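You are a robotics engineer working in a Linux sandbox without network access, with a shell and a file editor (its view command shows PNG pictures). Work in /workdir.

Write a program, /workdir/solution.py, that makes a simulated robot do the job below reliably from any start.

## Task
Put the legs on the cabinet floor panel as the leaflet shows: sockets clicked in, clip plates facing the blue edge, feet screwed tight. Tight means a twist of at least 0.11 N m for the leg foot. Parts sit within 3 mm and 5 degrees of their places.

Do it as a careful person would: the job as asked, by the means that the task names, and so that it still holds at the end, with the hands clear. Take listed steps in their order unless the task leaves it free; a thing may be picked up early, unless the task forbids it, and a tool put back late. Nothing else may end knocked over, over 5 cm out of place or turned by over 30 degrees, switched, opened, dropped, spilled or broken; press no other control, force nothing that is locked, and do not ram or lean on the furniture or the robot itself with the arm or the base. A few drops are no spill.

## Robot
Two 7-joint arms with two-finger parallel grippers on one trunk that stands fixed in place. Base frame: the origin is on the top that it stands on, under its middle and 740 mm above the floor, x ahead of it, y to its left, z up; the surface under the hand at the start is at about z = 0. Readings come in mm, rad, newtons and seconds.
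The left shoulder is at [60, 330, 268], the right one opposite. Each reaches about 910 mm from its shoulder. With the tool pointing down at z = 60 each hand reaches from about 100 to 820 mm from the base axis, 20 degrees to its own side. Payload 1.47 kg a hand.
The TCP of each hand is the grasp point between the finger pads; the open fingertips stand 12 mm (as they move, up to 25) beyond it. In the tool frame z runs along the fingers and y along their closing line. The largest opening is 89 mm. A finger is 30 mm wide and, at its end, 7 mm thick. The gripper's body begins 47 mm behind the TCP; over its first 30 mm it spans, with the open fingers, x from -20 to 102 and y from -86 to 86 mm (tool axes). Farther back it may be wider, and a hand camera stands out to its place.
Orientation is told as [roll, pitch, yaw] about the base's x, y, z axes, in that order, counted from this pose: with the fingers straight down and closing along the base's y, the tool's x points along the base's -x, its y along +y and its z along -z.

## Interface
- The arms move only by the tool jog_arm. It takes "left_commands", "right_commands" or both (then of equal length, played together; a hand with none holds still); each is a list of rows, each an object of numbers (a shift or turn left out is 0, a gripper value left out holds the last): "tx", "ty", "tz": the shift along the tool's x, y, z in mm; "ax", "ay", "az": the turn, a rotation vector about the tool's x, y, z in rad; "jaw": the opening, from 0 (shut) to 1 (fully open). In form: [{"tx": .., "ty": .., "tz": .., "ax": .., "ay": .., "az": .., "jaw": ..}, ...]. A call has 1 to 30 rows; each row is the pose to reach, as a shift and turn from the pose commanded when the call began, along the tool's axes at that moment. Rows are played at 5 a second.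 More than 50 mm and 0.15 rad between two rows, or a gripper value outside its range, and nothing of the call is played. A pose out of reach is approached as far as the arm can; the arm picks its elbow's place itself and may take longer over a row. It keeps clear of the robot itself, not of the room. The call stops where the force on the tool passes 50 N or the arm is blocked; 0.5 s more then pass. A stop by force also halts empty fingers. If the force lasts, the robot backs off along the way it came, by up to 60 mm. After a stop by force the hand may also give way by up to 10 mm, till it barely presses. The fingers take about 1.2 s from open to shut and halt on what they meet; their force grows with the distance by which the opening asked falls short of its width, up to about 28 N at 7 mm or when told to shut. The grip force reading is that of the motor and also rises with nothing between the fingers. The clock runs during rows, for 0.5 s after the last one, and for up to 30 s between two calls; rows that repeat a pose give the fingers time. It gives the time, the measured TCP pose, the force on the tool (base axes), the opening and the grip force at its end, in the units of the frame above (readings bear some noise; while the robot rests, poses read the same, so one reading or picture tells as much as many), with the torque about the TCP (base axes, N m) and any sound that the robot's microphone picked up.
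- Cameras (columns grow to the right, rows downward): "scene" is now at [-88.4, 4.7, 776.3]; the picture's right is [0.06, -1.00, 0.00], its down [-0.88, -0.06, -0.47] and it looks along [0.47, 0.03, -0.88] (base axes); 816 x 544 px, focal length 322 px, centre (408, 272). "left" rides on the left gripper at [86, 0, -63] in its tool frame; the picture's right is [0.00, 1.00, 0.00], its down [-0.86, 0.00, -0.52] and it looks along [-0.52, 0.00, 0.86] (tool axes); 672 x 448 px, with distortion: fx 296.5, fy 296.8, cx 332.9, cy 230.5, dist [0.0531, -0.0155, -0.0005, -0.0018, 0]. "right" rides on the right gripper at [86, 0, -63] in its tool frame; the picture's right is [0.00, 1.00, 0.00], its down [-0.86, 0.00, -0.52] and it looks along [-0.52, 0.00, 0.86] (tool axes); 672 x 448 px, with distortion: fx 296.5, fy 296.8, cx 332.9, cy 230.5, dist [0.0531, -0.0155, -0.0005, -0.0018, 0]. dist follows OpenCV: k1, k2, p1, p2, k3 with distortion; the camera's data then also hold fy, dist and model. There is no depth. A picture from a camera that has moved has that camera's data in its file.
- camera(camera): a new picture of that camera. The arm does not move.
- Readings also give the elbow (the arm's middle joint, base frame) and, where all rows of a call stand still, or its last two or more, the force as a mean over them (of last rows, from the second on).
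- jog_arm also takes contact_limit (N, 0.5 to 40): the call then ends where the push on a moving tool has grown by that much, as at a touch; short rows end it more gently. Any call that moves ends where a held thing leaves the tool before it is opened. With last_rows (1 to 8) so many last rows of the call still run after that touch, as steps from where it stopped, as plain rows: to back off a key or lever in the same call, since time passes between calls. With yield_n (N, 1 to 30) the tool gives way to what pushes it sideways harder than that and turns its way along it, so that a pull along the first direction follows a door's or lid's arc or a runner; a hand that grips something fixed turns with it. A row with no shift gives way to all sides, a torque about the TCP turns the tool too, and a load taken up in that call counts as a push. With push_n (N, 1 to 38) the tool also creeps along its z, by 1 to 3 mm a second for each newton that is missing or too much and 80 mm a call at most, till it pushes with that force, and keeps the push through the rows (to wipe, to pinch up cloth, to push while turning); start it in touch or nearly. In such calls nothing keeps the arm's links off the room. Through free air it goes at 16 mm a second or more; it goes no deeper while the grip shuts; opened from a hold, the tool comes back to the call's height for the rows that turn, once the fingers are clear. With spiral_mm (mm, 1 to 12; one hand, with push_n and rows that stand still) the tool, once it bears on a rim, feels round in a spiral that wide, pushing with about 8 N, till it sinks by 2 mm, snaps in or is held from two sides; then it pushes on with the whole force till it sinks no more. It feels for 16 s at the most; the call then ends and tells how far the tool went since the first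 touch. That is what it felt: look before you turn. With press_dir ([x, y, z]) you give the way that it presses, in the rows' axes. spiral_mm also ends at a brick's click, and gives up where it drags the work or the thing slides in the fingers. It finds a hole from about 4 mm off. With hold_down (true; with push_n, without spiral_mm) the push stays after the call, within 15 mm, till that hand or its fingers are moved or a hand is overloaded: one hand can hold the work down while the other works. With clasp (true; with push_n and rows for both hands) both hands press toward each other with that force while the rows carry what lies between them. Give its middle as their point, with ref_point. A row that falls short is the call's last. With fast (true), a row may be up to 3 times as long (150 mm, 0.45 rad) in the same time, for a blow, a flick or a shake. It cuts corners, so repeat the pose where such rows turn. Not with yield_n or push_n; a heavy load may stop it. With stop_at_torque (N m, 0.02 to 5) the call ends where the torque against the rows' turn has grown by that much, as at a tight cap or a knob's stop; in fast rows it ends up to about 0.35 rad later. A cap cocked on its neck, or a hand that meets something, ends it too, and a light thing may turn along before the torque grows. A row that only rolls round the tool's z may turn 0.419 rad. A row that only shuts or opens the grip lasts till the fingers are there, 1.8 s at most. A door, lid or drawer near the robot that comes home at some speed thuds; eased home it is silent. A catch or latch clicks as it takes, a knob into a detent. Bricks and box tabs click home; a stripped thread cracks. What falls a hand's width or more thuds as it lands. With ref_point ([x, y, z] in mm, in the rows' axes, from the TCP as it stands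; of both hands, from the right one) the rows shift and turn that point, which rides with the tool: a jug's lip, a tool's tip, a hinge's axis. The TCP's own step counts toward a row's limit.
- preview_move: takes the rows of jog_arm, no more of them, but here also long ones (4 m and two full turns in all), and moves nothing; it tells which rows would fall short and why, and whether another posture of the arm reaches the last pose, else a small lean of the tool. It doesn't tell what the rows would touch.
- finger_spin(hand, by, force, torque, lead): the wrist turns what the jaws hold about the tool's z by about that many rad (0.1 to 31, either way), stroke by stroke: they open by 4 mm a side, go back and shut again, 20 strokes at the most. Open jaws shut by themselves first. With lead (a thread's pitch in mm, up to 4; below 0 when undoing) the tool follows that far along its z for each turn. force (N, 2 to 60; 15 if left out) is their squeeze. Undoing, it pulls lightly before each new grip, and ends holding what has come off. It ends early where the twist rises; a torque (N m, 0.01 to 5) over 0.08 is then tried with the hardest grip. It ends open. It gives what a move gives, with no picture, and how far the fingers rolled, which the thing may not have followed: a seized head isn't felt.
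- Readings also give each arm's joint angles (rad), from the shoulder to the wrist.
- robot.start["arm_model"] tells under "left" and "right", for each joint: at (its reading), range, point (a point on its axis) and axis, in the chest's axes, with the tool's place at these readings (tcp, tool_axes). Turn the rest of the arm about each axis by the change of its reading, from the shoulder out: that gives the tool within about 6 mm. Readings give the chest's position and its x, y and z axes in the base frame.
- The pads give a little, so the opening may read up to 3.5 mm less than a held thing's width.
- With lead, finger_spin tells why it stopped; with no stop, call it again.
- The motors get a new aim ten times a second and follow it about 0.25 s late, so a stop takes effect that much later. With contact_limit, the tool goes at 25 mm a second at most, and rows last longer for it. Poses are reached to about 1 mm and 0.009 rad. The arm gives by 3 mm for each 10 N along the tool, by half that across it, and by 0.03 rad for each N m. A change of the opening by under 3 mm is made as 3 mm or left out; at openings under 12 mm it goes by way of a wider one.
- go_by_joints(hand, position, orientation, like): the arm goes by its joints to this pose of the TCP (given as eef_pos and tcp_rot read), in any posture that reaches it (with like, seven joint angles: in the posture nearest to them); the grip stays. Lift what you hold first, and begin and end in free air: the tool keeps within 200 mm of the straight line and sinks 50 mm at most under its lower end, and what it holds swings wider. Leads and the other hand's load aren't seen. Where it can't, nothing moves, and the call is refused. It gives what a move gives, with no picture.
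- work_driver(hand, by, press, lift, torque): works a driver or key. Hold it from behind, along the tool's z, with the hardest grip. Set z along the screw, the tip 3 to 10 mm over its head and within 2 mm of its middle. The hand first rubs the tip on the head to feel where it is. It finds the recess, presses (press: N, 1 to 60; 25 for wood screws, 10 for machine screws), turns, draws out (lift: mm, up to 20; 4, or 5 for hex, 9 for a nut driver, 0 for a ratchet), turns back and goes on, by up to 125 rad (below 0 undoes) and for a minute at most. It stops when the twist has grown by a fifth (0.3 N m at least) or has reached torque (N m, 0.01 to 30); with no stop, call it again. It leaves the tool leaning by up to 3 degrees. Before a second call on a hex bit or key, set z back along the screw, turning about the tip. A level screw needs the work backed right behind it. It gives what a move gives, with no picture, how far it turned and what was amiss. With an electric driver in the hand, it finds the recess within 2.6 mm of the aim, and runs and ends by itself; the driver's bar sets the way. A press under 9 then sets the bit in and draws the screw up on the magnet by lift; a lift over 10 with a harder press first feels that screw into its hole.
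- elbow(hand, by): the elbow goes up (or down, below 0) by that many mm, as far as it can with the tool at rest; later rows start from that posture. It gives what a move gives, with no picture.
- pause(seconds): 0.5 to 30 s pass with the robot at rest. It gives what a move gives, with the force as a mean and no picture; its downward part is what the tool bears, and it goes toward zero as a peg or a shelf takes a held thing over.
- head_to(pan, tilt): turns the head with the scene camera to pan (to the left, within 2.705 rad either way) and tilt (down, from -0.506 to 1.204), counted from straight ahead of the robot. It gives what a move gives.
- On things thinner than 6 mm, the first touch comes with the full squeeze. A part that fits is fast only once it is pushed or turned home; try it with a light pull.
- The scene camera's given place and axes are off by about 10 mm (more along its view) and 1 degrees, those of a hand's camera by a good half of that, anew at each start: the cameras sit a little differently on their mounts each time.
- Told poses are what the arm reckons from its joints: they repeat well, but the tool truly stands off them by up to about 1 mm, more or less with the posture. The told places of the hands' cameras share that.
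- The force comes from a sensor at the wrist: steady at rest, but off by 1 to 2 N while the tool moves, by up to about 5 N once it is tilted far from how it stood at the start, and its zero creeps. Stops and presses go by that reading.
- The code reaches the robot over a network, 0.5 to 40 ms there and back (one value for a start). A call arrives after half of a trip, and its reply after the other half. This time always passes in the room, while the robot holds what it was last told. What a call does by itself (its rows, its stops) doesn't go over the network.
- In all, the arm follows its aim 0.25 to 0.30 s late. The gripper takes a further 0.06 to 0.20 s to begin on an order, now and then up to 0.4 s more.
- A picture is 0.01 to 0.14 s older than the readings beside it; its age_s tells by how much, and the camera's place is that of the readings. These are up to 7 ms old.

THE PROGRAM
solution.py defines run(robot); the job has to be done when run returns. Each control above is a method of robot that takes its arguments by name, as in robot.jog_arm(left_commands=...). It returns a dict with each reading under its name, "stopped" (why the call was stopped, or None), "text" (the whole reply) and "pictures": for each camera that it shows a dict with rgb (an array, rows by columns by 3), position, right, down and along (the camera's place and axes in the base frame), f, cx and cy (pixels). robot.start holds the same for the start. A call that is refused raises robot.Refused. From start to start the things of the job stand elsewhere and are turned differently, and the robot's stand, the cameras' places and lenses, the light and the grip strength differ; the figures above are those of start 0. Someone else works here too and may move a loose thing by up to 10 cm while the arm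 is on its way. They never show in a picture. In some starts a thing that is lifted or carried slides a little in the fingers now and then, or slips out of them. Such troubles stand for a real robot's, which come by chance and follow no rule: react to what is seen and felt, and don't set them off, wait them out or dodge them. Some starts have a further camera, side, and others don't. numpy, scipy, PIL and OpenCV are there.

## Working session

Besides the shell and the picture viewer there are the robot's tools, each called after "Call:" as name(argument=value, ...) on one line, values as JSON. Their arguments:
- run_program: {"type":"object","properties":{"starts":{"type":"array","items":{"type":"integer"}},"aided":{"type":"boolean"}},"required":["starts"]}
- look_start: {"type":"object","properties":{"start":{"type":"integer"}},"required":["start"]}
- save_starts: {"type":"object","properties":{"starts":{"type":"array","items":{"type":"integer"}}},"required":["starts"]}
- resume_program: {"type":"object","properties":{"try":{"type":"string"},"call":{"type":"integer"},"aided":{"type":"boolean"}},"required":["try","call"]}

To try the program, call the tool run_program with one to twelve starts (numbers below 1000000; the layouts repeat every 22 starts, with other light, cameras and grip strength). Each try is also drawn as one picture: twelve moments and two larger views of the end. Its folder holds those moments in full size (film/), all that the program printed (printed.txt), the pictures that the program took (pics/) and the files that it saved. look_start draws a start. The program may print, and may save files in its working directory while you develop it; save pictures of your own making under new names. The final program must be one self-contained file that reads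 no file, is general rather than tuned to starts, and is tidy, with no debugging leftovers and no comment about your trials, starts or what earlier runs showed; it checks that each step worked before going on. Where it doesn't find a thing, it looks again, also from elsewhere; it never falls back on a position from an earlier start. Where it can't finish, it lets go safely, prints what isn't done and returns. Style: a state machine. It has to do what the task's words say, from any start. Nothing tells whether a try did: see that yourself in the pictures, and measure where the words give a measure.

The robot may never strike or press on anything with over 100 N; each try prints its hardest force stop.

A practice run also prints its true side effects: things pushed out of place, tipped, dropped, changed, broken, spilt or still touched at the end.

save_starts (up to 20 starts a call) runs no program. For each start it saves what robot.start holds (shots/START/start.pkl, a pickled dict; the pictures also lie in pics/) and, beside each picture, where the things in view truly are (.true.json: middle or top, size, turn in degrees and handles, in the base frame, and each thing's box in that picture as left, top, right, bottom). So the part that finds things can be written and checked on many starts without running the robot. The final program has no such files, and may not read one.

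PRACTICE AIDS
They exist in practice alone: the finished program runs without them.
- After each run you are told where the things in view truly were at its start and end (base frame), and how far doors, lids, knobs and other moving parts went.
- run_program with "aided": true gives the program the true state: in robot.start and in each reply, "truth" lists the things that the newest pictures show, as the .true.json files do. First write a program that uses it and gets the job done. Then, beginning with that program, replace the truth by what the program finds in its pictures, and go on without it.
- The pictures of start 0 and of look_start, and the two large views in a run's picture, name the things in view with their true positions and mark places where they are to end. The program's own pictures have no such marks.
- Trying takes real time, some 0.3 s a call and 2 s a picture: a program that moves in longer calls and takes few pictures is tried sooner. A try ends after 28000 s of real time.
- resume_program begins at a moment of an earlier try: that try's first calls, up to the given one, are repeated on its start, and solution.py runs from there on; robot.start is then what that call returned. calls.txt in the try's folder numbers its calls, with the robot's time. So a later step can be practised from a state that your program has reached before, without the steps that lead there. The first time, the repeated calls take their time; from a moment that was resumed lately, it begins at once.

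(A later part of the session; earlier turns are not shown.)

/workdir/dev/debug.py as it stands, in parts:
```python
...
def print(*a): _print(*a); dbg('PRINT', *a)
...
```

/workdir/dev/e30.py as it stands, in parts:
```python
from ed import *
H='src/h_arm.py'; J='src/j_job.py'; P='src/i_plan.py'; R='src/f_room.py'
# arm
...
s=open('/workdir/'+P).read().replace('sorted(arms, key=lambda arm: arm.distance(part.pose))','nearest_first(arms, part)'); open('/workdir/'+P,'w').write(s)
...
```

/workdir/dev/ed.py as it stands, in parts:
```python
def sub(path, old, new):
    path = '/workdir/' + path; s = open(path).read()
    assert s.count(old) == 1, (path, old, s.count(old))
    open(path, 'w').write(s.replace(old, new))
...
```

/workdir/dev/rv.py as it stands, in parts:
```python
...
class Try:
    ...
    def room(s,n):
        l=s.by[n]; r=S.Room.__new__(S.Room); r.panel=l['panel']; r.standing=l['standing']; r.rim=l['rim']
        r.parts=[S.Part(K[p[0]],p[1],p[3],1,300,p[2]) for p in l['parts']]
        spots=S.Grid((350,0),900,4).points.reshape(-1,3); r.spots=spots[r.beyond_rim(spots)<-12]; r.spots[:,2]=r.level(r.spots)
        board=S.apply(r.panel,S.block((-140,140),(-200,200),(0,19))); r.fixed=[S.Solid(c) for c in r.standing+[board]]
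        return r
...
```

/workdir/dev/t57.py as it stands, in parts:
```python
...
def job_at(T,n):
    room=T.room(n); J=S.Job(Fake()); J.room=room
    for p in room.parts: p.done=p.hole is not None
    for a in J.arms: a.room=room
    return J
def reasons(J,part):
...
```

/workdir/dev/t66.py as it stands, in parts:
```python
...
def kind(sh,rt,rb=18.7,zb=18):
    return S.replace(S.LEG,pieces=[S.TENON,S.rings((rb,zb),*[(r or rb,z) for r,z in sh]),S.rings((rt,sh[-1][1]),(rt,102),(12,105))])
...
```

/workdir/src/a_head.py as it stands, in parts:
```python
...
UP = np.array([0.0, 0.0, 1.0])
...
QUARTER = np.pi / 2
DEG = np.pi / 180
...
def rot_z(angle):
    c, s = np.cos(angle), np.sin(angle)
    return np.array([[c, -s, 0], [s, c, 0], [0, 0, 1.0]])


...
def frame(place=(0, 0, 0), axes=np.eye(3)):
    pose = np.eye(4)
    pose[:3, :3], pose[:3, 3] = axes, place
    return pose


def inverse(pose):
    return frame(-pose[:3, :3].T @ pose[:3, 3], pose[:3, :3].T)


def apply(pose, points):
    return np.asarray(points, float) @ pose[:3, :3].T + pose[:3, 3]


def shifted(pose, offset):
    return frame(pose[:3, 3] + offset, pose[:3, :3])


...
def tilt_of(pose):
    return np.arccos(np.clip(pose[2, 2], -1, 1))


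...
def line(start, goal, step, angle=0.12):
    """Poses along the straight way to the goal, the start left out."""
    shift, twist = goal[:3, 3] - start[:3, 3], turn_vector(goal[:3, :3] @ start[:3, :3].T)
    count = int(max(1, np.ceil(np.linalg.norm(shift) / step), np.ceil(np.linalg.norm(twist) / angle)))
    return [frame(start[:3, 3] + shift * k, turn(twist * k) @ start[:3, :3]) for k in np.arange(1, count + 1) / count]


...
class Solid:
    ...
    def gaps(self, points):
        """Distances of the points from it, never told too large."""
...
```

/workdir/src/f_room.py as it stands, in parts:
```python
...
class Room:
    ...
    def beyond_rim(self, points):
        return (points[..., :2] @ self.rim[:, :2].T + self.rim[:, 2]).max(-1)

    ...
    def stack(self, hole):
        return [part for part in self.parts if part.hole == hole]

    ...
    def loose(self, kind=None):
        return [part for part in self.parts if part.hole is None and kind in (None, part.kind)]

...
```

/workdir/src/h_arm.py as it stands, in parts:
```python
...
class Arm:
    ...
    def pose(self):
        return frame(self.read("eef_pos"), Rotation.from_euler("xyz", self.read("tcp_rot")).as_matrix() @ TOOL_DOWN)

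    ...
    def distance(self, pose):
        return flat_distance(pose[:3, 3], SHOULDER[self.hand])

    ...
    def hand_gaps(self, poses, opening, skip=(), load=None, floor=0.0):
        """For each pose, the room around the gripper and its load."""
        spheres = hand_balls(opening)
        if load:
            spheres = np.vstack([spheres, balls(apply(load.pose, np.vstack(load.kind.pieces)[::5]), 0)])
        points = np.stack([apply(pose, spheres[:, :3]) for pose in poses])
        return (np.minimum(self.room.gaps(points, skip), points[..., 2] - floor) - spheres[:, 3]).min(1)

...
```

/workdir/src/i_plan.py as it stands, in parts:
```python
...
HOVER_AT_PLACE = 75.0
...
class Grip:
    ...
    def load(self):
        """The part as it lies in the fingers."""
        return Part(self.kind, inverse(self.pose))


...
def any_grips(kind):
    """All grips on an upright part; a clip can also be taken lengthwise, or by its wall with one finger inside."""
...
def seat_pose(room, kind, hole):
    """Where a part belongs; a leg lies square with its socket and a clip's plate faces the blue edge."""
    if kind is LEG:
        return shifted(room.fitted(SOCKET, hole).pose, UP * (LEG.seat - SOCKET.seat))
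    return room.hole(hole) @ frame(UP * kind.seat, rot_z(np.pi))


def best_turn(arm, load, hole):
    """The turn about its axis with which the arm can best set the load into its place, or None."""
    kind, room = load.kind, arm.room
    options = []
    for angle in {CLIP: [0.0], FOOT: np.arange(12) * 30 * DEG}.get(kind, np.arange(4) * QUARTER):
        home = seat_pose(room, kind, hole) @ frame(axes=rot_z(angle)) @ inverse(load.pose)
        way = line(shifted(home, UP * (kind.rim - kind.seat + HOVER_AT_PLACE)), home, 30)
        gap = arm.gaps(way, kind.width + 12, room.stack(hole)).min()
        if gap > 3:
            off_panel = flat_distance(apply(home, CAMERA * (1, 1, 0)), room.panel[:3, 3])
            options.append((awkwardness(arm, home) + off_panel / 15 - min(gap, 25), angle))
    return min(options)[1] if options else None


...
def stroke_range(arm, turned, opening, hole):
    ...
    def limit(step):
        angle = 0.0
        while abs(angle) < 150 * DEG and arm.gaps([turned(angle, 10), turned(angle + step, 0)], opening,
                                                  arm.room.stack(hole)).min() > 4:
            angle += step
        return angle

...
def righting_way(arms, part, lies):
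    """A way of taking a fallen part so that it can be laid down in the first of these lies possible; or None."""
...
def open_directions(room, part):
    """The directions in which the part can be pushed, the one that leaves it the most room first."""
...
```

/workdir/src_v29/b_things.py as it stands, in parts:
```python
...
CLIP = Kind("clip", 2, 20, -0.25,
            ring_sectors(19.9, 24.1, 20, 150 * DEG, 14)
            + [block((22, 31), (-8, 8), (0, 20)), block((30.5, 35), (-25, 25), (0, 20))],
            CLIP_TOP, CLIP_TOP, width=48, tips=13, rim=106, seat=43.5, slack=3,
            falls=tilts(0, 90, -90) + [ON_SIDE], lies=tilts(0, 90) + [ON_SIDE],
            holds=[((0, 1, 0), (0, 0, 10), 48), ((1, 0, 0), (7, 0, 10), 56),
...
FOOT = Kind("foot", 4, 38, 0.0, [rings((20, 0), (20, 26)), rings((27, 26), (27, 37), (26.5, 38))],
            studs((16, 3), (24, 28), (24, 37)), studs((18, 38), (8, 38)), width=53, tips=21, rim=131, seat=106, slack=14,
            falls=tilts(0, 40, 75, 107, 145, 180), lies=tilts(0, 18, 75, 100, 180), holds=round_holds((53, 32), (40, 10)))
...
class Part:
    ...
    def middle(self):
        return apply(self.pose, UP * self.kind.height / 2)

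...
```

```bash
cd /workdir && cp -r src src_v32 && cat dev/ed.py && cd dev && python - <<'E'
from ed import *
sub('src/i_plan.py','''    kind, room = load.kind, arm.room
    options = []
    for angle in {CLIP: [0.0], FOOT: np.arange(12) * 30 * DEG}.get(kind, np.arange(4) * QUARTER):
        home = seat_pose(room, kind, hole) @ frame(axes=rot_z(angle)) @ inverse(load.pose)
        way = line(shifted(home, UP * (kind.rim - kind.seat + HOVER_AT_PLACE)), home, 30)
        gap = arm.gaps(way, kind.width + 12, room.stack(hole)).min()
''','''    kind, room = load.kind, arm.room
    swings = np.array([0, 20, 40, -20, -40] if kind is FOOT else [0]) * DEG
    options = []
    for angle in {CLIP: [0.0], FOOT: np.arange(12) * 30 * DEG}.get(kind, np.arange(4) * QUARTER):
        home, *turned = (seat_pose(room, kind, hole) @ frame(axes=rot_z(angle + swing)) @ inverse(load.pose)
                         for swing in swings)
        way = line(shifted(home, UP * (kind.rim - kind.seat + HOVER_AT_PLACE)), home, 30)
        gap = arm.gaps(way + turned, kind.width + 12, room.stack(hole)).min()
''')
sub('src/i_plan.py','arm.room.stack(hole)).min() > 4:','arm.room.stack(hole)).min() > 2:')
E
cat sv.py; (python t17.py 11 18 0 1 2 3 4 5 6 7 8 > /tmp/a.txt 2>&1 &) ; python t17.py 9 10 12 13 14 15 16 17 19 20 21 > /tmp/b.txt 2>&1; sleep 20; cat /tmp/a.txt /tmp/b.txt
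```

```text
def sub(path, old, new):
    path = '/workdir/' + path; s = open(path).read()
    assert s.count(old) == 1, (path, old, s.count(old))
    open(path, 'w').write(s.replace(old, new))
def between(path, start, end, new):
    path = '/workdir/' + path; s = open(path).read()
    a = s.index(start); b = s.index(end, a) if end else len(s)
    open(path, 'w').write(s[:a] + new + s[b:])
import sys,glob,types,time,numpy as np,cv2,pickle
sys.path.insert(0,'/workdir/dev')
import data
np.set_printoptions(suppress=True,linewidth=200,precision=2)
S=types.ModuleType('S'); sys.modules['S']=S
exec(compile(''.join(open(f).read() for f in sorted(glob.glob('/workdir/src/*.py'))),'solution.py','exec'),S.__dict__)
def tool(st,h): return S.frame(st[h+'_eef_pos'],S.Rotation.from_euler('xyz',st[h+'_tcp_rot']).as_matrix()@S.TOOL_DOWN)
def views(L,eyes):
    out=[]
    for l in L:
        h=l['hand']; v=S.View(l['pic'],eyes[h],tool(l['st'],h),l['st'][h+'_opening']); v.tag=l['tag']; v.hand=h; v.file=l['file']; out.append(v)
    return out
def truth_pose(t):
    yaw=(t['yaw']-(90 if t['kind']=='clip' else 0))*S.DEG; K={k.name:k for k in S.KINDS}[t['kind']]
    return S.frame((t['centre'][0],t['centre'][1],t['foot_top_z'][0]),S.rot_z(yaw))@S.frame((-7.5 if t['kind']=='clip' else 0,0,0))
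11 lS0/30(2/14) lS2 lS1 rS~20w46 rS3 rL1 rL0/30 lL2 lL3 lC[lrlr]1 lC~40w48(2/7) lC[----]0/30 lF<142>0/30 lF<180>2 lF<180>1 lF~30w53 lF<180>3 review rows 448 fl 37 40s 
18 lS0/30 lS2 rS~20w46 rS1 lS~20w46 lS3 lL0/30 lL2 lL1 rL~20w38 rL3 rC[lrlr]1 lC[l-l-]0/30 lF<172>0/30 lF<180>2 rF<180>1 rF~20w53 rF<180>3 review rows 455 fl 43 43s 
0 lS0 lS2 rS1 lS~20w46 lS3 lL0 lL2 lL1 rL~20w38 rL3 rC[lrlr]1 lC[lrlr]0 lF<180>0 rF<180>1 rF~20w53 rF<180>3 lF~20w53 lF<180>2 review rows 423 fl 40 24s 
1 rS1 rS3 rS0 lS2 lL0 lL2 rL1 rL~20w38 rL3 rC[lrlr]1(4/14) rC~20w48 rC[lrlr]0 rF<180>1 lF<180>0 lF<180>2 rF~20w53 rF<180>3 review rows 426 fl 36 23s 
2 lS0 lS2 lS1 rS3 rL1 rL3 lL0 lL2 rC~0w11 rC[lrlr]1 lC~-20w48 lC[lrlr]0 lF<180>0 rF~20w53 rF<180>1 lF~20w53 lF<180>2 rF~20w53 rF<180>3 review rows 421 fl 45 34s 
3 lS0 lS2 lS1 lS3 lL0 lL2 lL1 lL3 lC[lrlr]0 rC[lrlr]1 rF<180>1 rF<180>3 rF~20w53 rF<180>0 lF~20w53 lF<180>2 review rows 401 fl 34 22s 
4 rS1 rS3 rS0 rS2 rL1 rL3 rL0 lL2 lC[lrlr]0 lC[lrlr]1 lF<180>0 lF<180>2 rF~20w53 rF<180>1 rF~20w53 rF<180>3 review rows 411 fl 34 23s 
5 rS0 rS1 rS3 lS2 lL0/30 lL2 lL1 rL3 rC[-rl-]0/30 lC~20w48 lC[lrlr]1 lF<180>0 lF<180>2 rF<180>1 rF<180>3 review rows 431 fl 33 26s 
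6 rS1 rS3 rS0 lS2 lL0 lL2 lL1 rL3 rC~20w56 rC[lrlr]1 lC~30w48 lC[lrlr]0 lF<180>0 lF<180>2(2/14) lF<180>1 rF<180>3 review rows 392 fl 36 21s 
7 lS0 lS2 lS1 lS~20w46 lS3 lL0 lL2 rL1 rL3 lC[lrlr]0 rC~30w48 rC[lrlr]1 rF<180>1(4/14) rF<180>3 lF<180>0 rF~20w53 rF<180>2 review rows 425 fl 38 25s 
8 lS0 lS2 lS1 rS~20w46 rS3 rL1 lL0 lL2 rL~20w38 rL3 lC[lrlr]0 rC~-20w48 rC[lrlr]1 rF<180>1 rF<180>3 lF~20w53 lF<180>0 rF~20w53 rF<180>2 review rows 433 fl 45 30s 
9 lS0 lS2 rS1 rS~20w46 rS3 rL1 rL3 rL0 lL~20w38 lL2 lC[lrlr]0(2/7) lC[lrlr]1 lF<180>0 rF<180>1 lF~20w53 lF<180>2 rF~20w53 rF<180>3 review rows 448 fl 40 36s 
10 lS0 rS1 rS3 lS~20w46 lS2 lL0 lL2 lL1 rL3 lC[lrlr]0 rC~20w56 rC[lrlr]1 rF<180>1 rF<180>3 lF<180>0 lF<180>2 review rows 384 fl 38 20s 
12 lS0 lS2 rS1 lS~20w46 lS3 lL0 lL2 rL1 rL~20w38 rL3 rC[lrlr]1 lC[lrlr]0 rF<180>1 lF~20w53 lF<180>0 rF~-30w53 rF<180>3 lF~30w53 lF<180>2 review rows 441 fl 46 37s 
13 rS0 rS1 rS2 rS3 rL0 rL1 rL~20w38 rL2 lL~20w38 lL3 rC[lrlr]0 lC~-20w48 lC[lrlr]1 rF<180>0 rF<180>1 rF<180>2 rF~20w53 rF<180>3 review rows 439 fl 38 39s 
14 rS0 rS1 lS2 lS3 lL0/30 lL2 rL1 rL~20w38 rL3 rC[lrlr]1 lC[-rl-]0/30 lF<180>0 lF<180>2 lF<180>1 rF~20w53 rF<180>3 review rows 401 fl 36 25s 
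15 rS1 rS3 rS0 rS2 rL1 lL0 lL2 rL~20w38 rL3 rC~0w11 rC[lrlr]1 lC~30w48 lC[lrlr]0 lF<180>0 lF<180>2 rF<180>1 rF~20w53 rF<180>3 review rows 402 fl 38 25s 
16 rS0 rS1 lS2 lS~20w46 lS3 lL0/30 lL2 rL~20w38 rL1 lL~20w38 lL3 rC~0w11 rC[lrlr]1 lC~20w48 rC[-rl-]0/30 lF<180>0 lF<180>2 lF<180>1 rF~20w53 rF<180>3 review rows 472 fl 46 35s 
17 lS0 rS1 rS3 lS~20w46 lS2 lL0 lL2 lL1 rL3 lC[lrlr]0 rC~20w48 rC[lrlr]1 rF<180>1 lF<180>0 rF~20w53 rF<180>3 lF~20w53 lF<180>2 review rows 423 fl 42 30s 
19 lS0 lS2 lS1 rS~20w46 rS3 rL1 rL3 lL0 lL2 rC~20w56 rC[lrlr]1 lC~30w56 lC[lrlr]0 lF<180>0 lF<180>2 lF<180>1 rF<180>3 review rows 397 fl 38 23s 
20 rS1 rS3 rS~20w46 rS0 lS~20w46 lS2 lL0 lL2 rL1 rL3 rC[lrlr]1 rC~20w48 rC[lrlr]0 rF<180>1 rF<180>3 rF<180>0 lF<180>2 review rows 419 fl 35 29s 
21 lS0 lS2 rS1 rS3 rL1 rL3 rL0 lL2 lC[lrlr]0 rC~20w48 rC[lrlr]1 rF<180>1 rF<180>3 lF<180>0 lF~30w53 lF<180>2 review rows 401 fl 36 21s 
```

```bash
cd /workdir/dev && cat rv.py t71.py x43.py x41.py st.sh ln.sh; ls /workdir/*/032* -d 2>/dev/null | head -20
```

```text
"""Rebuild the views of a try from views.pkl and pics/."""
from sv import *
K={k.name:k for k in S.KINDS}
def run_dir(tag): return glob.glob(f'/workdir/runs/{tag}')[0]
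class Try:
    def __init__(s,tag):
        s.d=run_dir(tag); s.log=pickle.load(open(s.d+'/views.pkl','rb'))
        fs=[f for f in sorted(glob.glob(s.d+'/pics/*.png'),key=lambda f:int(f.split('/')[-1].split('_')[0])) if '/000_' not in f and 'scene' not in f]
        assert len(fs)==len(s.log),(len(fs),len(s.log))
        for f,l in zip(fs,s.log): l['file']=f
        s.by={l['n']:l for l in s.log}
    def view(s,n,final=False):
        l=s.by[n]; m=[x for x in s.log if x['hand']==l['hand']][-1] if final else l
        v=S.View(data.loadpic(l['file']),S.Eye(m['mount'].copy(),m['gain'].copy()),l['tool'],l['opening']); v.l=l; return v
    def room(s,n):
        l=s.by[n]; r=S.Room.__new__(S.Room); r.panel=l['panel']; r.standing=l['standing']; r.rim=l['rim']
        r.parts=[S.Part(K[p[0]],p[1],p[3],1,300,p[2]) for p in l['parts']]
        spots=S.Grid((350,0),900,4).points.reshape(-1,3); r.spots=spots[r.beyond_rim(spots)<-12]; r.spots[:,2]=r.level(r.spots)
        board=S.apply(r.panel,S.block((-140,140),(-200,200),(0,19))); r.fixed=[S.Solid(c) for c in r.standing+[board]]
        return r
def draw(v,kind,pose,hid,w=110,size=440,gamma=.6):
    pts,px,n,sh=S.outline(v,kind.pieces,pose,hid); c=v.project(S.apply(pose,[0,0,kind.height/2])).astype(int); x0,y0=np.clip(c-w,0,np.array([672,448])-2*w)
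    im=cv2.resize((255*(v.rgb[y0:y0+2*w,x0:x0+2*w,::-1]/255.)**gamma).astype(np.uint8),(size,size),interpolation=cv2.INTER_CUBIC); s=size/2/w
    for p in px: cv2.circle(im,tuple((((p-[x0,y0]+.5)*s-.5)*16).astype(int).tolist()),14,(0,255,0),-1,cv2.LINE_AA,4)
    return im
def label(im,t):
    cv2.putText(im,t,(4,16),0,.5,(0,0,0),3); cv2.putText(im,t,(4,16),0,.5,(255,255,255),1); return im
def sheet(ims,name,cols=4):
    ims=ims+[ims[0]*0]*(-len(ims)%cols)
    cv2.imwrite(f'/workdir/view/{name}.png',np.vstack([np.hstack(ims[i:i+cols]) for i in range(0,len(ims),cols)]))
from t57 import *
import time
def show(J,p):
    t=time.time(); w=S.shoving_way(J.arms,p)
    print(p.kind.name,p.middle().round(),'dirs',[round(S.heading(d)/S.DEG) for d in S.open_directions(J.room,p)],'%.1fs'%(time.time()-t))
    if w:
        arm,_,pose,shift=w; print('  ',arm.hand,pose[:3,3].round(),'lean',round(180-S.tilt_of(pose)/S.DEG),'cam',round(S.yaw_of(pose)/S.DEG),shift.round())
        p.pose=S.shifted(p.pose,S.SHOVE*S.unit(shift)); r=S.righting_way(J.arms,p,p.kind.lies); print('   then',r and (r[0].hand,round(r[2].lean/S.DEG)))
for tag in ['029_start19','029_start33']:
    T=Try(tag); J=job_at(T,T.log[-1]['n'])
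    for p in J.room.loose():
        if not S.stands(p.pose): show(J,p)
T=Try('029_start20'); ls=[T.by[n] for n in (478,482,486)]; J=job_at(T,478); room=J.room
th=[p for p in room.loose() if S.flat_distance(p.middle(),(70,-50))<50][0]; th.doubtful=True
looks=[(v,room.explained(v,th)) for v in (T.view(l['n']) for l in ls)]
f=S.fit_fallen(looks,S.LEG,th.middle(),room.standing); room.parts.remove(th); room.parts.append(f)
print(S.righting_way(J.arms,f,S.LEG.lies)); show(J,f)

_rng = [None]; _plan = {}; _carries = Counter()
_fly = Arm.fly
def fly(self, pose):
    if self.load and CUR[0] == 'aim':
        if _rng[0] is None:
            _rng[0] = np.random.default_rng(int(abs(self.robot.start['left_eef_pos'][0] * 10) + self.room.panel[0, 3] * 1000))
            for kind in KINDS: _plan[kind] = _rng[0].integers(kind.count)
        kind = self.load.kind
        if _plan[kind] == len([p for p in self.room.parts if p.kind is kind and p.done]):
            _plan[kind] = -1
            a, b = self.read('joint angles'), posture(self.hand, pose)
            mid = tool_pose(self.hand, a + (b - a) * min(1, _rng[0].uniform(0.3, 1.2)))
            _fly(self, mid if posture(self.hand, mid) is not None else pose)
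            dbg('PRINT injected drop', kind.name, _r(self.pose()[:3, 3]))
            d = _rng[0].uniform(-8, 8, 3) * (1, 1, 0)
            self.play([dict(row(d * k), jaw=(self.width + 14) / 89) for k in (1, 2, 3)])
            self.play([row((0, 0, 0))] * 3)
            self.grip(0)
    _fly(self, pose)
Arm.fly = fly

_choose = Job.choose; _shoved = set()
def choose(self):
    steps = self.open_steps()
    if steps and not any(p.doubtful for p in self.room.parts):
        kind = steps[0][0]
        fallen = [p for p in self.room.loose(kind) if not stands(p.pose)]
        if fallen and kind not in _shoved:
            _shoved.add(kind)
            self.room.parts.sort(key=lambda p: p not in fallen)
            return self.shove
    return _choose(self)
Job.choose = choose

_rng = [None]; _plan = {}; _carries = Counter()
_fly = Arm.fly
def fly(self, pose):
    if self.load and CUR[0] == 'aim':
        if _rng[0] is None:
            _rng[0] = np.random.default_rng(int(abs(self.robot.start['left_eef_pos'][0] * 10) + self.room.panel[0, 3] * 1000))
            for kind in KINDS: _plan[kind] = _rng[0].integers(kind.count)
        kind = self.load.kind
        if _plan[kind] == len([p for p in self.room.parts if p.kind is kind and p.done]):
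            _plan[kind] = -1
            a, b = self.read('joint angles'), posture(self.hand, pose)
            mid = tool_pose(self.hand, a + (b - a) * min(1, _rng[0].uniform(0.3, 1.2)))
            _fly(self, mid if posture(self.hand, mid) is not None else pose)
            dbg('PRINT injected drop', kind.name, _r(self.pose()[:3, 3]))
            d = _rng[0].uniform(-8, 8, 3) * (1, 1, 0)
            self.play([dict(row(d * k), jaw=(self.width + 14) / 89) for k in (1, 2, 3)])
            self.play([row((0, 0, 0))] * 3)
            self.grip(0)
    _fly(self, pose)
Arm.fly = fly
#!/bin/sh
# states of a try from a line on: st.sh tag first count
grep -n "^==\|PRINT" /workdir/runs/$1/debug.txt | awk -F: -v a=$2 '$1>=a' | head -${3:-40} | sed -e 's/ cpu[0-9]*//' -e 's/== //' -e 's/PRINT Setback//' | cut -c1-100 | tr '\n' '|'; echo
#!/bin/sh
sed -n "$2,$3p" /workdir/runs/$1/debug.txt | grep -v " look$" | sed -e 's/ T\[[^]]*\]//' -e 's/^ *//' -e 's/: the force on the tool changed.*/ touch/' | cut -c1-${4:-150}
/workdir/runs/032_start17
/workdir/runs/032_start18
/workdir/runs/032_start19
/workdir/runs/032_start20
/workdir/runs/032_start21
/workdir/runs/032_start33
/workdir/runs/032_start34
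```

```bash
cd /workdir/dev && timeout 500 python t57.py 032_start33 032_start20
```

```text
032_start20 leg [ 521. -103.   19.]
grips 286
left {'hand': 286} best hand gap -7.7
right {'hand': 286} best hand gap -7.7
```

```bash
cd /workdir/dev && cat > t74.py <<'E'
from t57 import *
T=Try('032_start33'); J=job_at(T,T.log[-1]['n']); room=J.room
for p in room.loose():
    if p.kind is S.SOCKET:
        print(p.kind.name,p.middle().round(),S.tilt_of(p.pose)/S.DEG,'rim',room.beyond_rim(p.middle()))
        c=S.apply(p.pose,p.kind.corners); print('gaps',[round(s.gaps(c).min(),1) for s in room.fixed])
        G=S.any_grips(p.kind)
        for arm in J.arms:
            g=arm.hand_gaps([p.pose@g.pose for g in G],53,[p]); print(arm.hand,arm.distance(p.pose),g.max())
        print(S.open_directions(room,p))
print(room.standing[-1])
print(room.panel.round(2), room.rim.round(2))
E
python t74.py; ls /workdir/runs/032_start33 /workdir/runs/032_start33/film
```

```text
socket [586. 356.  17.] 0.0 rim -44.857794608826794
gaps [np.float64(582.7), np.float64(584.7), np.float64(641.0), np.float64(432.1), np.float64(449.1), np.float64(497.1), np.float64(744.3), np.float64(768.1), np.float64(813.3), np.float64(277.2), np.float64(281.9), np.float64(464.0), np.float64(455.5), np.float64(-11.4), np.float64(157.0)]
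left 526.242445275701 0.5708187113195549
right 863.9414733320525 0.5708187113195549
[array([-0.26,  0.97,  0.  ]), array([-0.5 ,  0.87,  0.  ]), array([-0.71,  0.71,  0.  ]), array([-0.87,  0.5 ,  0.  ]), array([-0.97,  0.26,  0.  ])]
[[417.28 -73.27   0.  ]
 [439.68 346.13   0.  ]
 [610.01 -83.56   0.  ]
 [632.41 335.84   0.  ]
 [551.59 -80.44 265.  ]
 [573.99 338.96 265.  ]
 [555.59 -80.66 265.  ]
 [577.98 338.74 265.  ]]
[[  1.     0.     0.   259.88]
 [ -0.     1.     0.   169.55]
 [  0.     0.     1.     0.  ]
 [  0.     0.     0.     1.  ]] [[  -0.01   -1.   -432.9 ]
 [   1.     -0.01 -628.44]
 [  -1.      0.01 -170.53]
 [   0.01    1.   -771.44]]
/workdir/runs/032_start33:
calls.txt
debug.txt
film
film.png
pics
printed.txt
solution.py
views.pkl

/workdir/runs/032_start33/film:
00_0s.png
01_24s.png
02_61s.png
03_99s.png
04_127s.png
05_162s.png
06_201s.png
07_251s.png
08_315s.png
09_424s.png
10_534s.png
11_656s.png
```

View /workdir/runs/032_start33/film/11_656s.png

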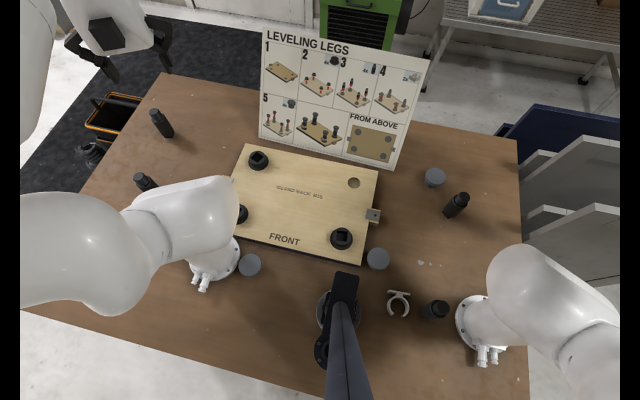

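```bash
cd /workdir/dev && cat >> t74.py <<'E'
p=[p for p in room.loose() if p.kind is S.SOCKET][0]
reasons(J,p)
w=S.righting_way(J.arms,p,p.kind.lies); print(w and (w[0].hand,w[2].lean/S.DEG,w[2].width,w[2].room))
E
python t74.py | tail -4; grep -n "^==\|PRINT" /workdir/runs/032_start20/debug.txt | tail -60 | sed -e 's/ cpu[0-9]*//' | cut -c1-110 | tr '\n' '|'
```

```text
grips 1796
left {'hand': 1796} best hand gap -0.8
right {'hand': 1796} best hand gap -0.8
None
618:== inspect|629:== shove|637:== choose|639:== inspect|653:== choose|655:== shove|661:== choose|663:== inspect|678:== choose|680:== shove|689:== choose|691:== inspect|703:== choose|705:== shove|713:== choose|715:== inspect|728:== choose|730:== shove|736:== choose|738:== inspect|753:== choose|755:== shove|761:== choose|763:== inspect|776:== choose|778:== shove|786:== choose|788:== inspect|800:== choose|802:== shove|803:== search|826:== choose|828:== shove|829:== search|850:== choose|852:== shove|853:== search|874:== choose|876:== shove|877:== search|898:== choose|900:== shove|901:== search|922:== choose|924:== shove|925:== search|946:== choose|948:== shove|949:== search|970:== choose|972:== shove|973:== search|994:== choose|996:== shove|997:== search|1018:== choose|1020:== shove|1021:== search|1022:== finish|1023:PRINT Not done: leg 4, clip 1, clip 2, foot 1, foot 2, foot 3, foot 4|
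```

```bash
cd /workdir/dev && ./ln.sh 032_start20 629 720 170
```

```text
== shove cpu110
476 t756 r jog1  [481.7 -100.3 187.7] [0.1 -14.8 1.6] F[-0.2 0.1 -0.2] op0.0  
477 t757 r go_  [521.2 -178.5 156.3] [-0.2 0.1 -0.2] F[0.1 0.0 -0.1] op0.0  
478 t759 r jog1 cont8 [521.9 -176.4 132.1] [0.3 0.0 0.3] F[-0.1 0.1 0.0] op0.0  
479 t764 r jog25 cont4 [521.5 -177.0 31.4] [0.2 0.0 0.3] F[0.2 0.2 -0.3] op0.0  
480 t768 r jog18 cont6 [521.8 -123.4 31.8] [0.2 0.0 0.4] F[0.0 -0.1 -0.2] op0.0  
481 t772 r jog17 cont6 [522.3 -74.0 32.4] [0.2 0.0 0.4] F[0.1 0.1 -0.3] op0.0  
482 t774 r jog4  [521.5 -74.6 131.9] [0.3 0.0 0.4] F[0.1 0.0 -0.5] op0.0  
== choose cpu111
loose [('l', 521.0, -98.0, 0.5, '?', 't90'), ('f', 337.0, 429.0, 1.0), ('f', 271.0, 222.0, 0.9), ('c', 96.0, 119.0, 0.9), ('f', 303.0, -267.0, 0.8), ('f', 465.0, -263.0, 
== inspect cpu111
483 t776 r jog1  [522.0 -74.6 131.9] [0.3 0.0 0.3] F[0.1 -0.1 -0.2] op88.7  
484 t777 r jog1  [521.3 -75.2 156.6] [0.3 0.1 0.4] F[0.1 0.1 -0.3] op88.7  
485 t780 r go_  [512.9 -9.4 155.0] [-0.1 -15.2 -76.7] F[0.1 0.0 -0.2] op88.7  
487 t780 r jog1  [513.1 -9.4 155.2] [-0.1 -15.1 -76.6] F[0.3 -0.1 -0.2] op88.7  
488 t785 r go_  [453.6 -33.3 195.1] [0.0 -15.1 103.4] F[0.1 0.1 -0.1] op88.7  
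489 t789 r jog4 cont8 [529.6 -80.4 155.5] [0.0 -15.1 103.1] F[-0.1 0.1 -0.2] op88.7  
491 t790 r jog1  [529.6 -80.5 155.5] [0.0 -15.1 103.1] F[-0.1 0.1 -0.1] op88.7  
492 t792 r jog3  [528.9 -80.1 210.3] [0.0 -15.1 103.1] F[-0.1 0.0 -0.4] op88.7  
493 t792 r jog1  [529.4 -80.7 234.9] [0.0 -15.1 103.1] F[-0.3 0.1 -0.4] op88.7  
494 t798 r go_  [485.7 -53.8 155.3] [0.1 -15.1 13.4] F[-0.3 0.1 -0.1] op88.7  
== choose cpu118
loose [('f', 337.0, 429.0, 1.0), ('f', 271.0, 222.0, 0.9), ('c', 96.0, 119.0, 0.9), ('f', 303.0, -267.0, 0.8), ('f', 465.0, -263.0, 0.8), ('c', 594.0, -297.0, 0.9), ('l',
== shove cpu118
496 t805 r jog1  [485.7 -53.9 155.2] [0.1 -15.1 13.3] F[-0.2 0.0 -0.1] op0.0  
497 t807 r go_  [520.3 65.5 154.6] [-0.2 0.0 0.2] F[0.2 -0.1 -0.4] op0.0  
498 t808 r jog1 cont8 [520.7 64.3 131.0] [-0.1 0.0 -0.3] F[0.2 -0.1 -0.2] op0.0  
499 t814 r jog25 cont4 [520.3 65.5 32.8] [-0.1 0.0 -0.3] F[-0.6 0.0 0.1] op0.0 stopped in row 25 (right hand) touch
500 t816 r jog5  [521.0 64.3 132.8] [-0.1 -0.1 -0.3] F[-0.2 0.1 -0.3] op0.0  
== choose cpu119
loose [('f', 337.0, 429.0, 1.0), ('f', 271.0, 222.0, 0.9), ('c', 96.0, 119.0, 0.9), ('f', 303.0, -267.0, 0.8), ('f', 465.0, -263.0, 0.8), ('c', 594.0, -297.0, 0.9), ('l',
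== inspect cpu119
501 t818 r jog1  [521.2 64.5 133.0] [0.0 -0.1 -0.3] F[-0.2 0.0 0.1] op88.7  
502 t820 r jog3  [520.7 64.3 188.2] [0.0 -0.1 -0.3] F[-0.2 0.3 -0.1] op88.7  
503 t822 r go_  [529.1 27.4 179.9] [-0.2 -14.8 -103.8] F[-0.1 0.0 0.0] op88.7  
504 t824 r jog2 cont8 [529.3 27.7 153.6] [-0.1 -15.2 -103.8] F[0.0 0.0 0.0] op88.7  
506 t825 r jog1  [529.3 27.7 153.9] [-0.1 -15.2 -103.8] F[0.0 0.0 0.0] op88.7  
507 t826 r jog1  [528.6 27.3 179.1] [0.3 -15.3 -103.4] F[0.1 0.1 0.2] op88.7  
508 t830 r go_  [453.0 -15.1 193.9] [0.0 -15.0 121.2] F[-0.4 0.1 0.0] op88.7  
509 t834 r jog4 cont8 [538.9 -38.4 154.3] [0.0 -15.0 121.4] F[-0.3 0.2 -0.1] op88.7  
511 t835 r jog1  [538.8 -38.2 154.6] [0.0 -15.0 121.4] F[-0.3 0.2 0.0] op88.7  
512 t837 r jog4  [452.3 -14.0 193.9] [-0.1 -14.9 121.4] F[-0.2 0.1 -0.3] op88.7  
513 t841 r go_  [485.3 1.1 154.3] [-0.2 -14.9 -13.7] F[-0.1 -0.1 0.1] op88.7  
== choose cpu126
loose [('f', 337.0, 429.0, 1.0), ('f', 271.0, 222.0, 0.9), ('c', 96.0, 119.0, 0.9), ('f', 303.0, -267.0, 0.8), ('f', 465.0, -263.0, 0.8), ('c', 594.0, -297.0, 0.9), ('l',
== shove cpu126
515 t849 r jog1  [485.2 1.0 154.3] [-0.1 -14.9 -13.8] F[-0.2 0.0 0.1] op0.0  
516 t850 r jog1  [485.6 0.8 179.0] [-0.1 -14.9 -13.8] F[-0.2 0.1 0.1] op0.0  
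517 t855 r go_  [521.1 65.1 171.6] [-0.1 0.1 90.0] F[-0.2 0.2 -0.2] op0.0  
518 t857 r jog1 cont8 [520.3 65.0 146.7] [-0.1 0.1 90.1] F[-0.2 0.0 0.1] op0.0  
519 t862 r jog25 cont4 [519.7 65.1 47.4] [-0.1 0.1 90.0] F[0.2 0.2 0.0] op0.0  
520 t867 r jog18 cont6 [520.3 12.6 46.9] [0.2 0.0 90.1] F[0.1 0.3 0.0] op0.0  
521 t871 r jog17 cont6 [520.1 -37.7 46.9] [0.2 0.0 90.0] F[0.0 0.0 0.0] op0.0  
522 t872 r jog4  [519.8 -38.1 146.4] [0.2 0.0 90.1] F[0.1 0.3 0.0] op0.0  
== choose cpu127
loose [('f', 337.0, 429.0, 1.0), ('f', 271.0, 222.0, 0.9), ('c', 96.0, 119.0, 0.9), ('f', 303.0, -267.0, 0.8), ('f', 465.0, -263.0, 0.8), ('c', 594.0, -297.0, 0.9), ('l',
== inspect cpu127
523 t874 r jog1  [519.9 -38.2 146.5] [0.3 0.0 90.1] F[0.2 0.3 0.0] op88.7  
524 t878 r go_  [436.7 -9.5 193.6] [-0.2 -15.1 -94.8] F[0.4 0.2 -0.1] op88.7  
525 t883 r jog4 cont8 [524.6 -31.7 153.1] [0.3 -14.7 -95.0] F[0.3 0.1 0.0] op88.7  
527 t884 r jog1  [523.9 -32.1 153.3] [0.3 -14.7 -95.0] F[0.4 0.2 -0.1] op88.7  
528 t885 r jog4  [436.6 -9.5 193.2] [0.3 -14.8 -95.1] F[0.3 0.0 0.0] op88.7  
529 t889 r go_  [517.4 -104.0 153.0] [0.1 -15.2 85.1] F[0.0 0.5 0.2] op88.7  
531 t890 r jog1  [517.4 -104.0 152.9] [0.1 -15.2 85.0] F[0.0 0.3 0.0] op88.7  
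532 t895 r go_  [484.7 -64.6 152.8] [0.0 -14.9 -5.0] F[0.0 0.2 -0.1] op88.7  
== choose cpu133
loose [('f', 337.0, 429.0, 1.0), ('f', 271.0, 222.0, 0.9), ('c', 96.0, 119.0, 0.9), ('f', 303.0, -267.0, 0.8), ('f', 465.0, -263.0, 0.8), ('c', 594.0, -297.0, 0.9), ('l',
== shove cpu134
534 t903 r jog1  [484.9 -65.0 152.9] [0.0 -14.9 -5.1] F[0.0 0.4 -0.1] op0.0  
535 t904 r go_  [520.4 -177.3 155.1] [0.1 -0.1 -0.2] F[0.1 0.2 -0.2] op0.0  
536 t906 r jog2 cont8 [520.3 -177.4 129.8] [0.0 -0.1 0.3] F[0.1 0.1 -0.2] op0.0  
537 t912 r jog25 cont4 [519.7 -177.4 29.5] [-0.1 0.0 0.3] F[0.1 0.2 0.1] op0.0  
538 t916 r jog18 cont6 [519.7 -124.4 29.5] [-0.1 -0.1 0.3] F[0.0 0.1 -0.1] op0.0  
539 t920 r jog17 cont6 [520.1 -74.6 30.3] [0.0 -0.1 0.3] F[0.1 -0.1 0.3] op0.0  
540 t921 r jog5  [519.7 -74.2 130.0] [0.0 -0.1 0.3] F[-0.2 -0.1 -0.2] op0.0  
== choose cpu134
loose [('f', 337.0, 429.0, 1.0), ('f', 271.0, 222.0, 0.9), ('c', 96.0, 119.0, 0.9), ('f', 303.0, -267.0, 0.8), ('f', 465.0, -263.0, 0.8), ('c', 594.0, -297.0, 0.9), ('l',
== inspect cpu134
541 t923 r jog1  [520.1 -74.4 129.9] [0.0 -0.1 0.3] F[0.1 0.0 0.1] op88.7  
542 t924 r jog1  [519.5 -75.4 154.4] [0.0 0.0 0.3] F[-0.2 0.1 0.1] op88.7  
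543 t927 r go_  [515.3 -8.7 153.9] [-0.1 -15.0 -82.8] F[0.0 -0.2 0.0] op88.7  
545 t928 r jog1  [515.3 -8.6 154.1] [-0.1 -15.0 -82.7] F[0.1 -0.2 0.1] op88.7  
```

```bash
cd /workdir && ls runs/032_start20/film; cat dev/debug.py
```

```text
00_0s.png
01_44s.png
02_92s.png
03_158s.png
04_222s.png
05_309s.png
06_431s.png
07_594s.png
08_776s.png
09_961s.png
10_1124s.png
11_1301s.png


# ---- dev only
import pickle, time, traceback
LOG = []
TRUTH = {}
def _r(a, n=1): return np.round(np.asarray(a, float), n).tolist()
def _p(pose): return f"{_r(pose[:3,3])} {_r(turn_vector(pose[:3,:3])/DEG)}"
def _held(pose): 
    R = pose[:3,:3]; return f"{_r(pose[:3,3],2)} ax{_r(R[:2,2]/DEG)} yaw{np.arctan2(R[1,0],R[0,0])/DEG:.1f}"
_print = print
_file = open('debug.txt', 'w')
def dbg(*a): _print(*a, file=_file, flush=True)
def print(*a): _print(*a); dbg('PRINT', *a)
def _wrap(cls, name, after=None, before=None):
    f = getattr(cls, name)
    def g(self, *a, **k):
        if before: before(self, *a, **k)
        r = f(self, *a, **k)
        if after: after(self, r, *a, **k)
        return r
    g.__name__ = name
    setattr(cls, name, g)
_n = [0]
_real_call = Arm.call
def _call(self, control, **k):
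    _n[0] += 1
    self.readings['heard'] = None
    try: return _real_call(self, control, **k)
    finally:
        r = self.readings
        opts = {a: b for a, b in k.items() if not a.endswith('commands') and a not in ('hand', 'position', 'orientation', 'like', 'ref_point', 'press_dir')}
        rows = k.get(self.hand + '_commands')
        dbg(f"   {_n[0]} t{r['t']:.0f} {self.hand[0]} {control[:3]}{len(rows) if rows else ''} {' '.join(f'{a[:4]}{b}' for a, b in opts.items())} {_s(self.read('eef_pos'))} {_s(self.read('tcp_rot')/DEG)} F{_s(self.wrench()[:3])} T{_s(self.wrench()[3:],2)} op{self.opening()}", (r.get('stopped') or '')[:110], r.get('heard') or '')
def _s(a, n=1): return '[' + ' '.join(f'{x:.{n}f}' for x in a) + ']'
Arm.call = _call
def _look(self, v):
    _n[0] += 1
    LOG.append(dict(n=_n[0], hand=self.hand, tool=v.tool, opening=v.opening, mount=self.eye.mount.copy(), gain=self.eye.gain.copy(), state=CUR[0],
                    load=self.load and (self.load.kind.name, self.load.pose.copy()), panel=self.room and self.room.panel,
                    parts=self.room and [(p.kind.name, p.pose.copy(), p.hole, p.score) for p in self.room.parts], standing=self.room and self.room.standing, rim=self.room and self.room.rim))
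    dbg(f"   {_n[0]} look")
_wrap(Arm, 'look', _look)
CUR = ['']
def _state(name):
    def before(self):
        CUR[0] = name
        dbg(f"== {name} cpu{time.process_time():.0f}", *( (self.arm.hand, self.part.kind.name, _r(self.part.pose[:3,3]), 'hole', self.hole, f'lean {self.grip.lean/DEG:.0f} room {self.grip.room:.0f} op {self.grip.opening}') if name == 'pick' else ()))
        if name == 'recover' and self.arm: dbg('  joints', self.arm.hand, _r(self.arm.read('joint angles'), 3))
        if name == 'choose': dbg('  loose', [(p.kind.name[0], *_r(p.pose[:2,3], 0), round(float(p.score), 1), *(['?'] * bool(p.doubtful)), *([f't{tilt_of(p.pose)/DEG:.0f}'] * (not stands(p.pose)))) for p in self.room.loose()])
    _wrap(Job, name, before=before)
for _name in 'survey calibrate_closely choose search inspect pick put_down aim insert click screw let_go check recover finish start_thread trim regrip shove review'.split(): _state(_name)
_ml = Job.measure_load
def _measure_load(self, view):
    before = self.arm.load.pose.copy(); _ml(self, view)
    dbg(f"  load {self.arm.load.kind.name} s{self.arm.load.score:.2f} in tool {_held(self.arm.load.pose)} moved {_p(inverse(before) @ self.arm.load.pose)}")
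Job.measure_load = _measure_load
_wrap(Job, 'measure_fitted', lambda self, r, view, motion, part: dbg(f"  fitted {part.kind.name} {part.hole} s{r.score:.2f} off {_p(inverse(motion @ part.pose) @ r.pose)}"))
_rp = refit_panel
def refit_panel(view, panel, near, hidden):
    r = _rp(view, panel, near, hidden); dbg('  panel', _r(apply(r @ inverse(panel), near) - near, 2), round(wrap(yaw_of(r) - yaw_of(panel)) / DEG, 2)); return r
_run = run
def run(robot):
    try: _run(robot)
    except Exception: print(traceback.format_exc())
    finally: pickle.dump(LOG, open('views.pkl', 'wb'))
```

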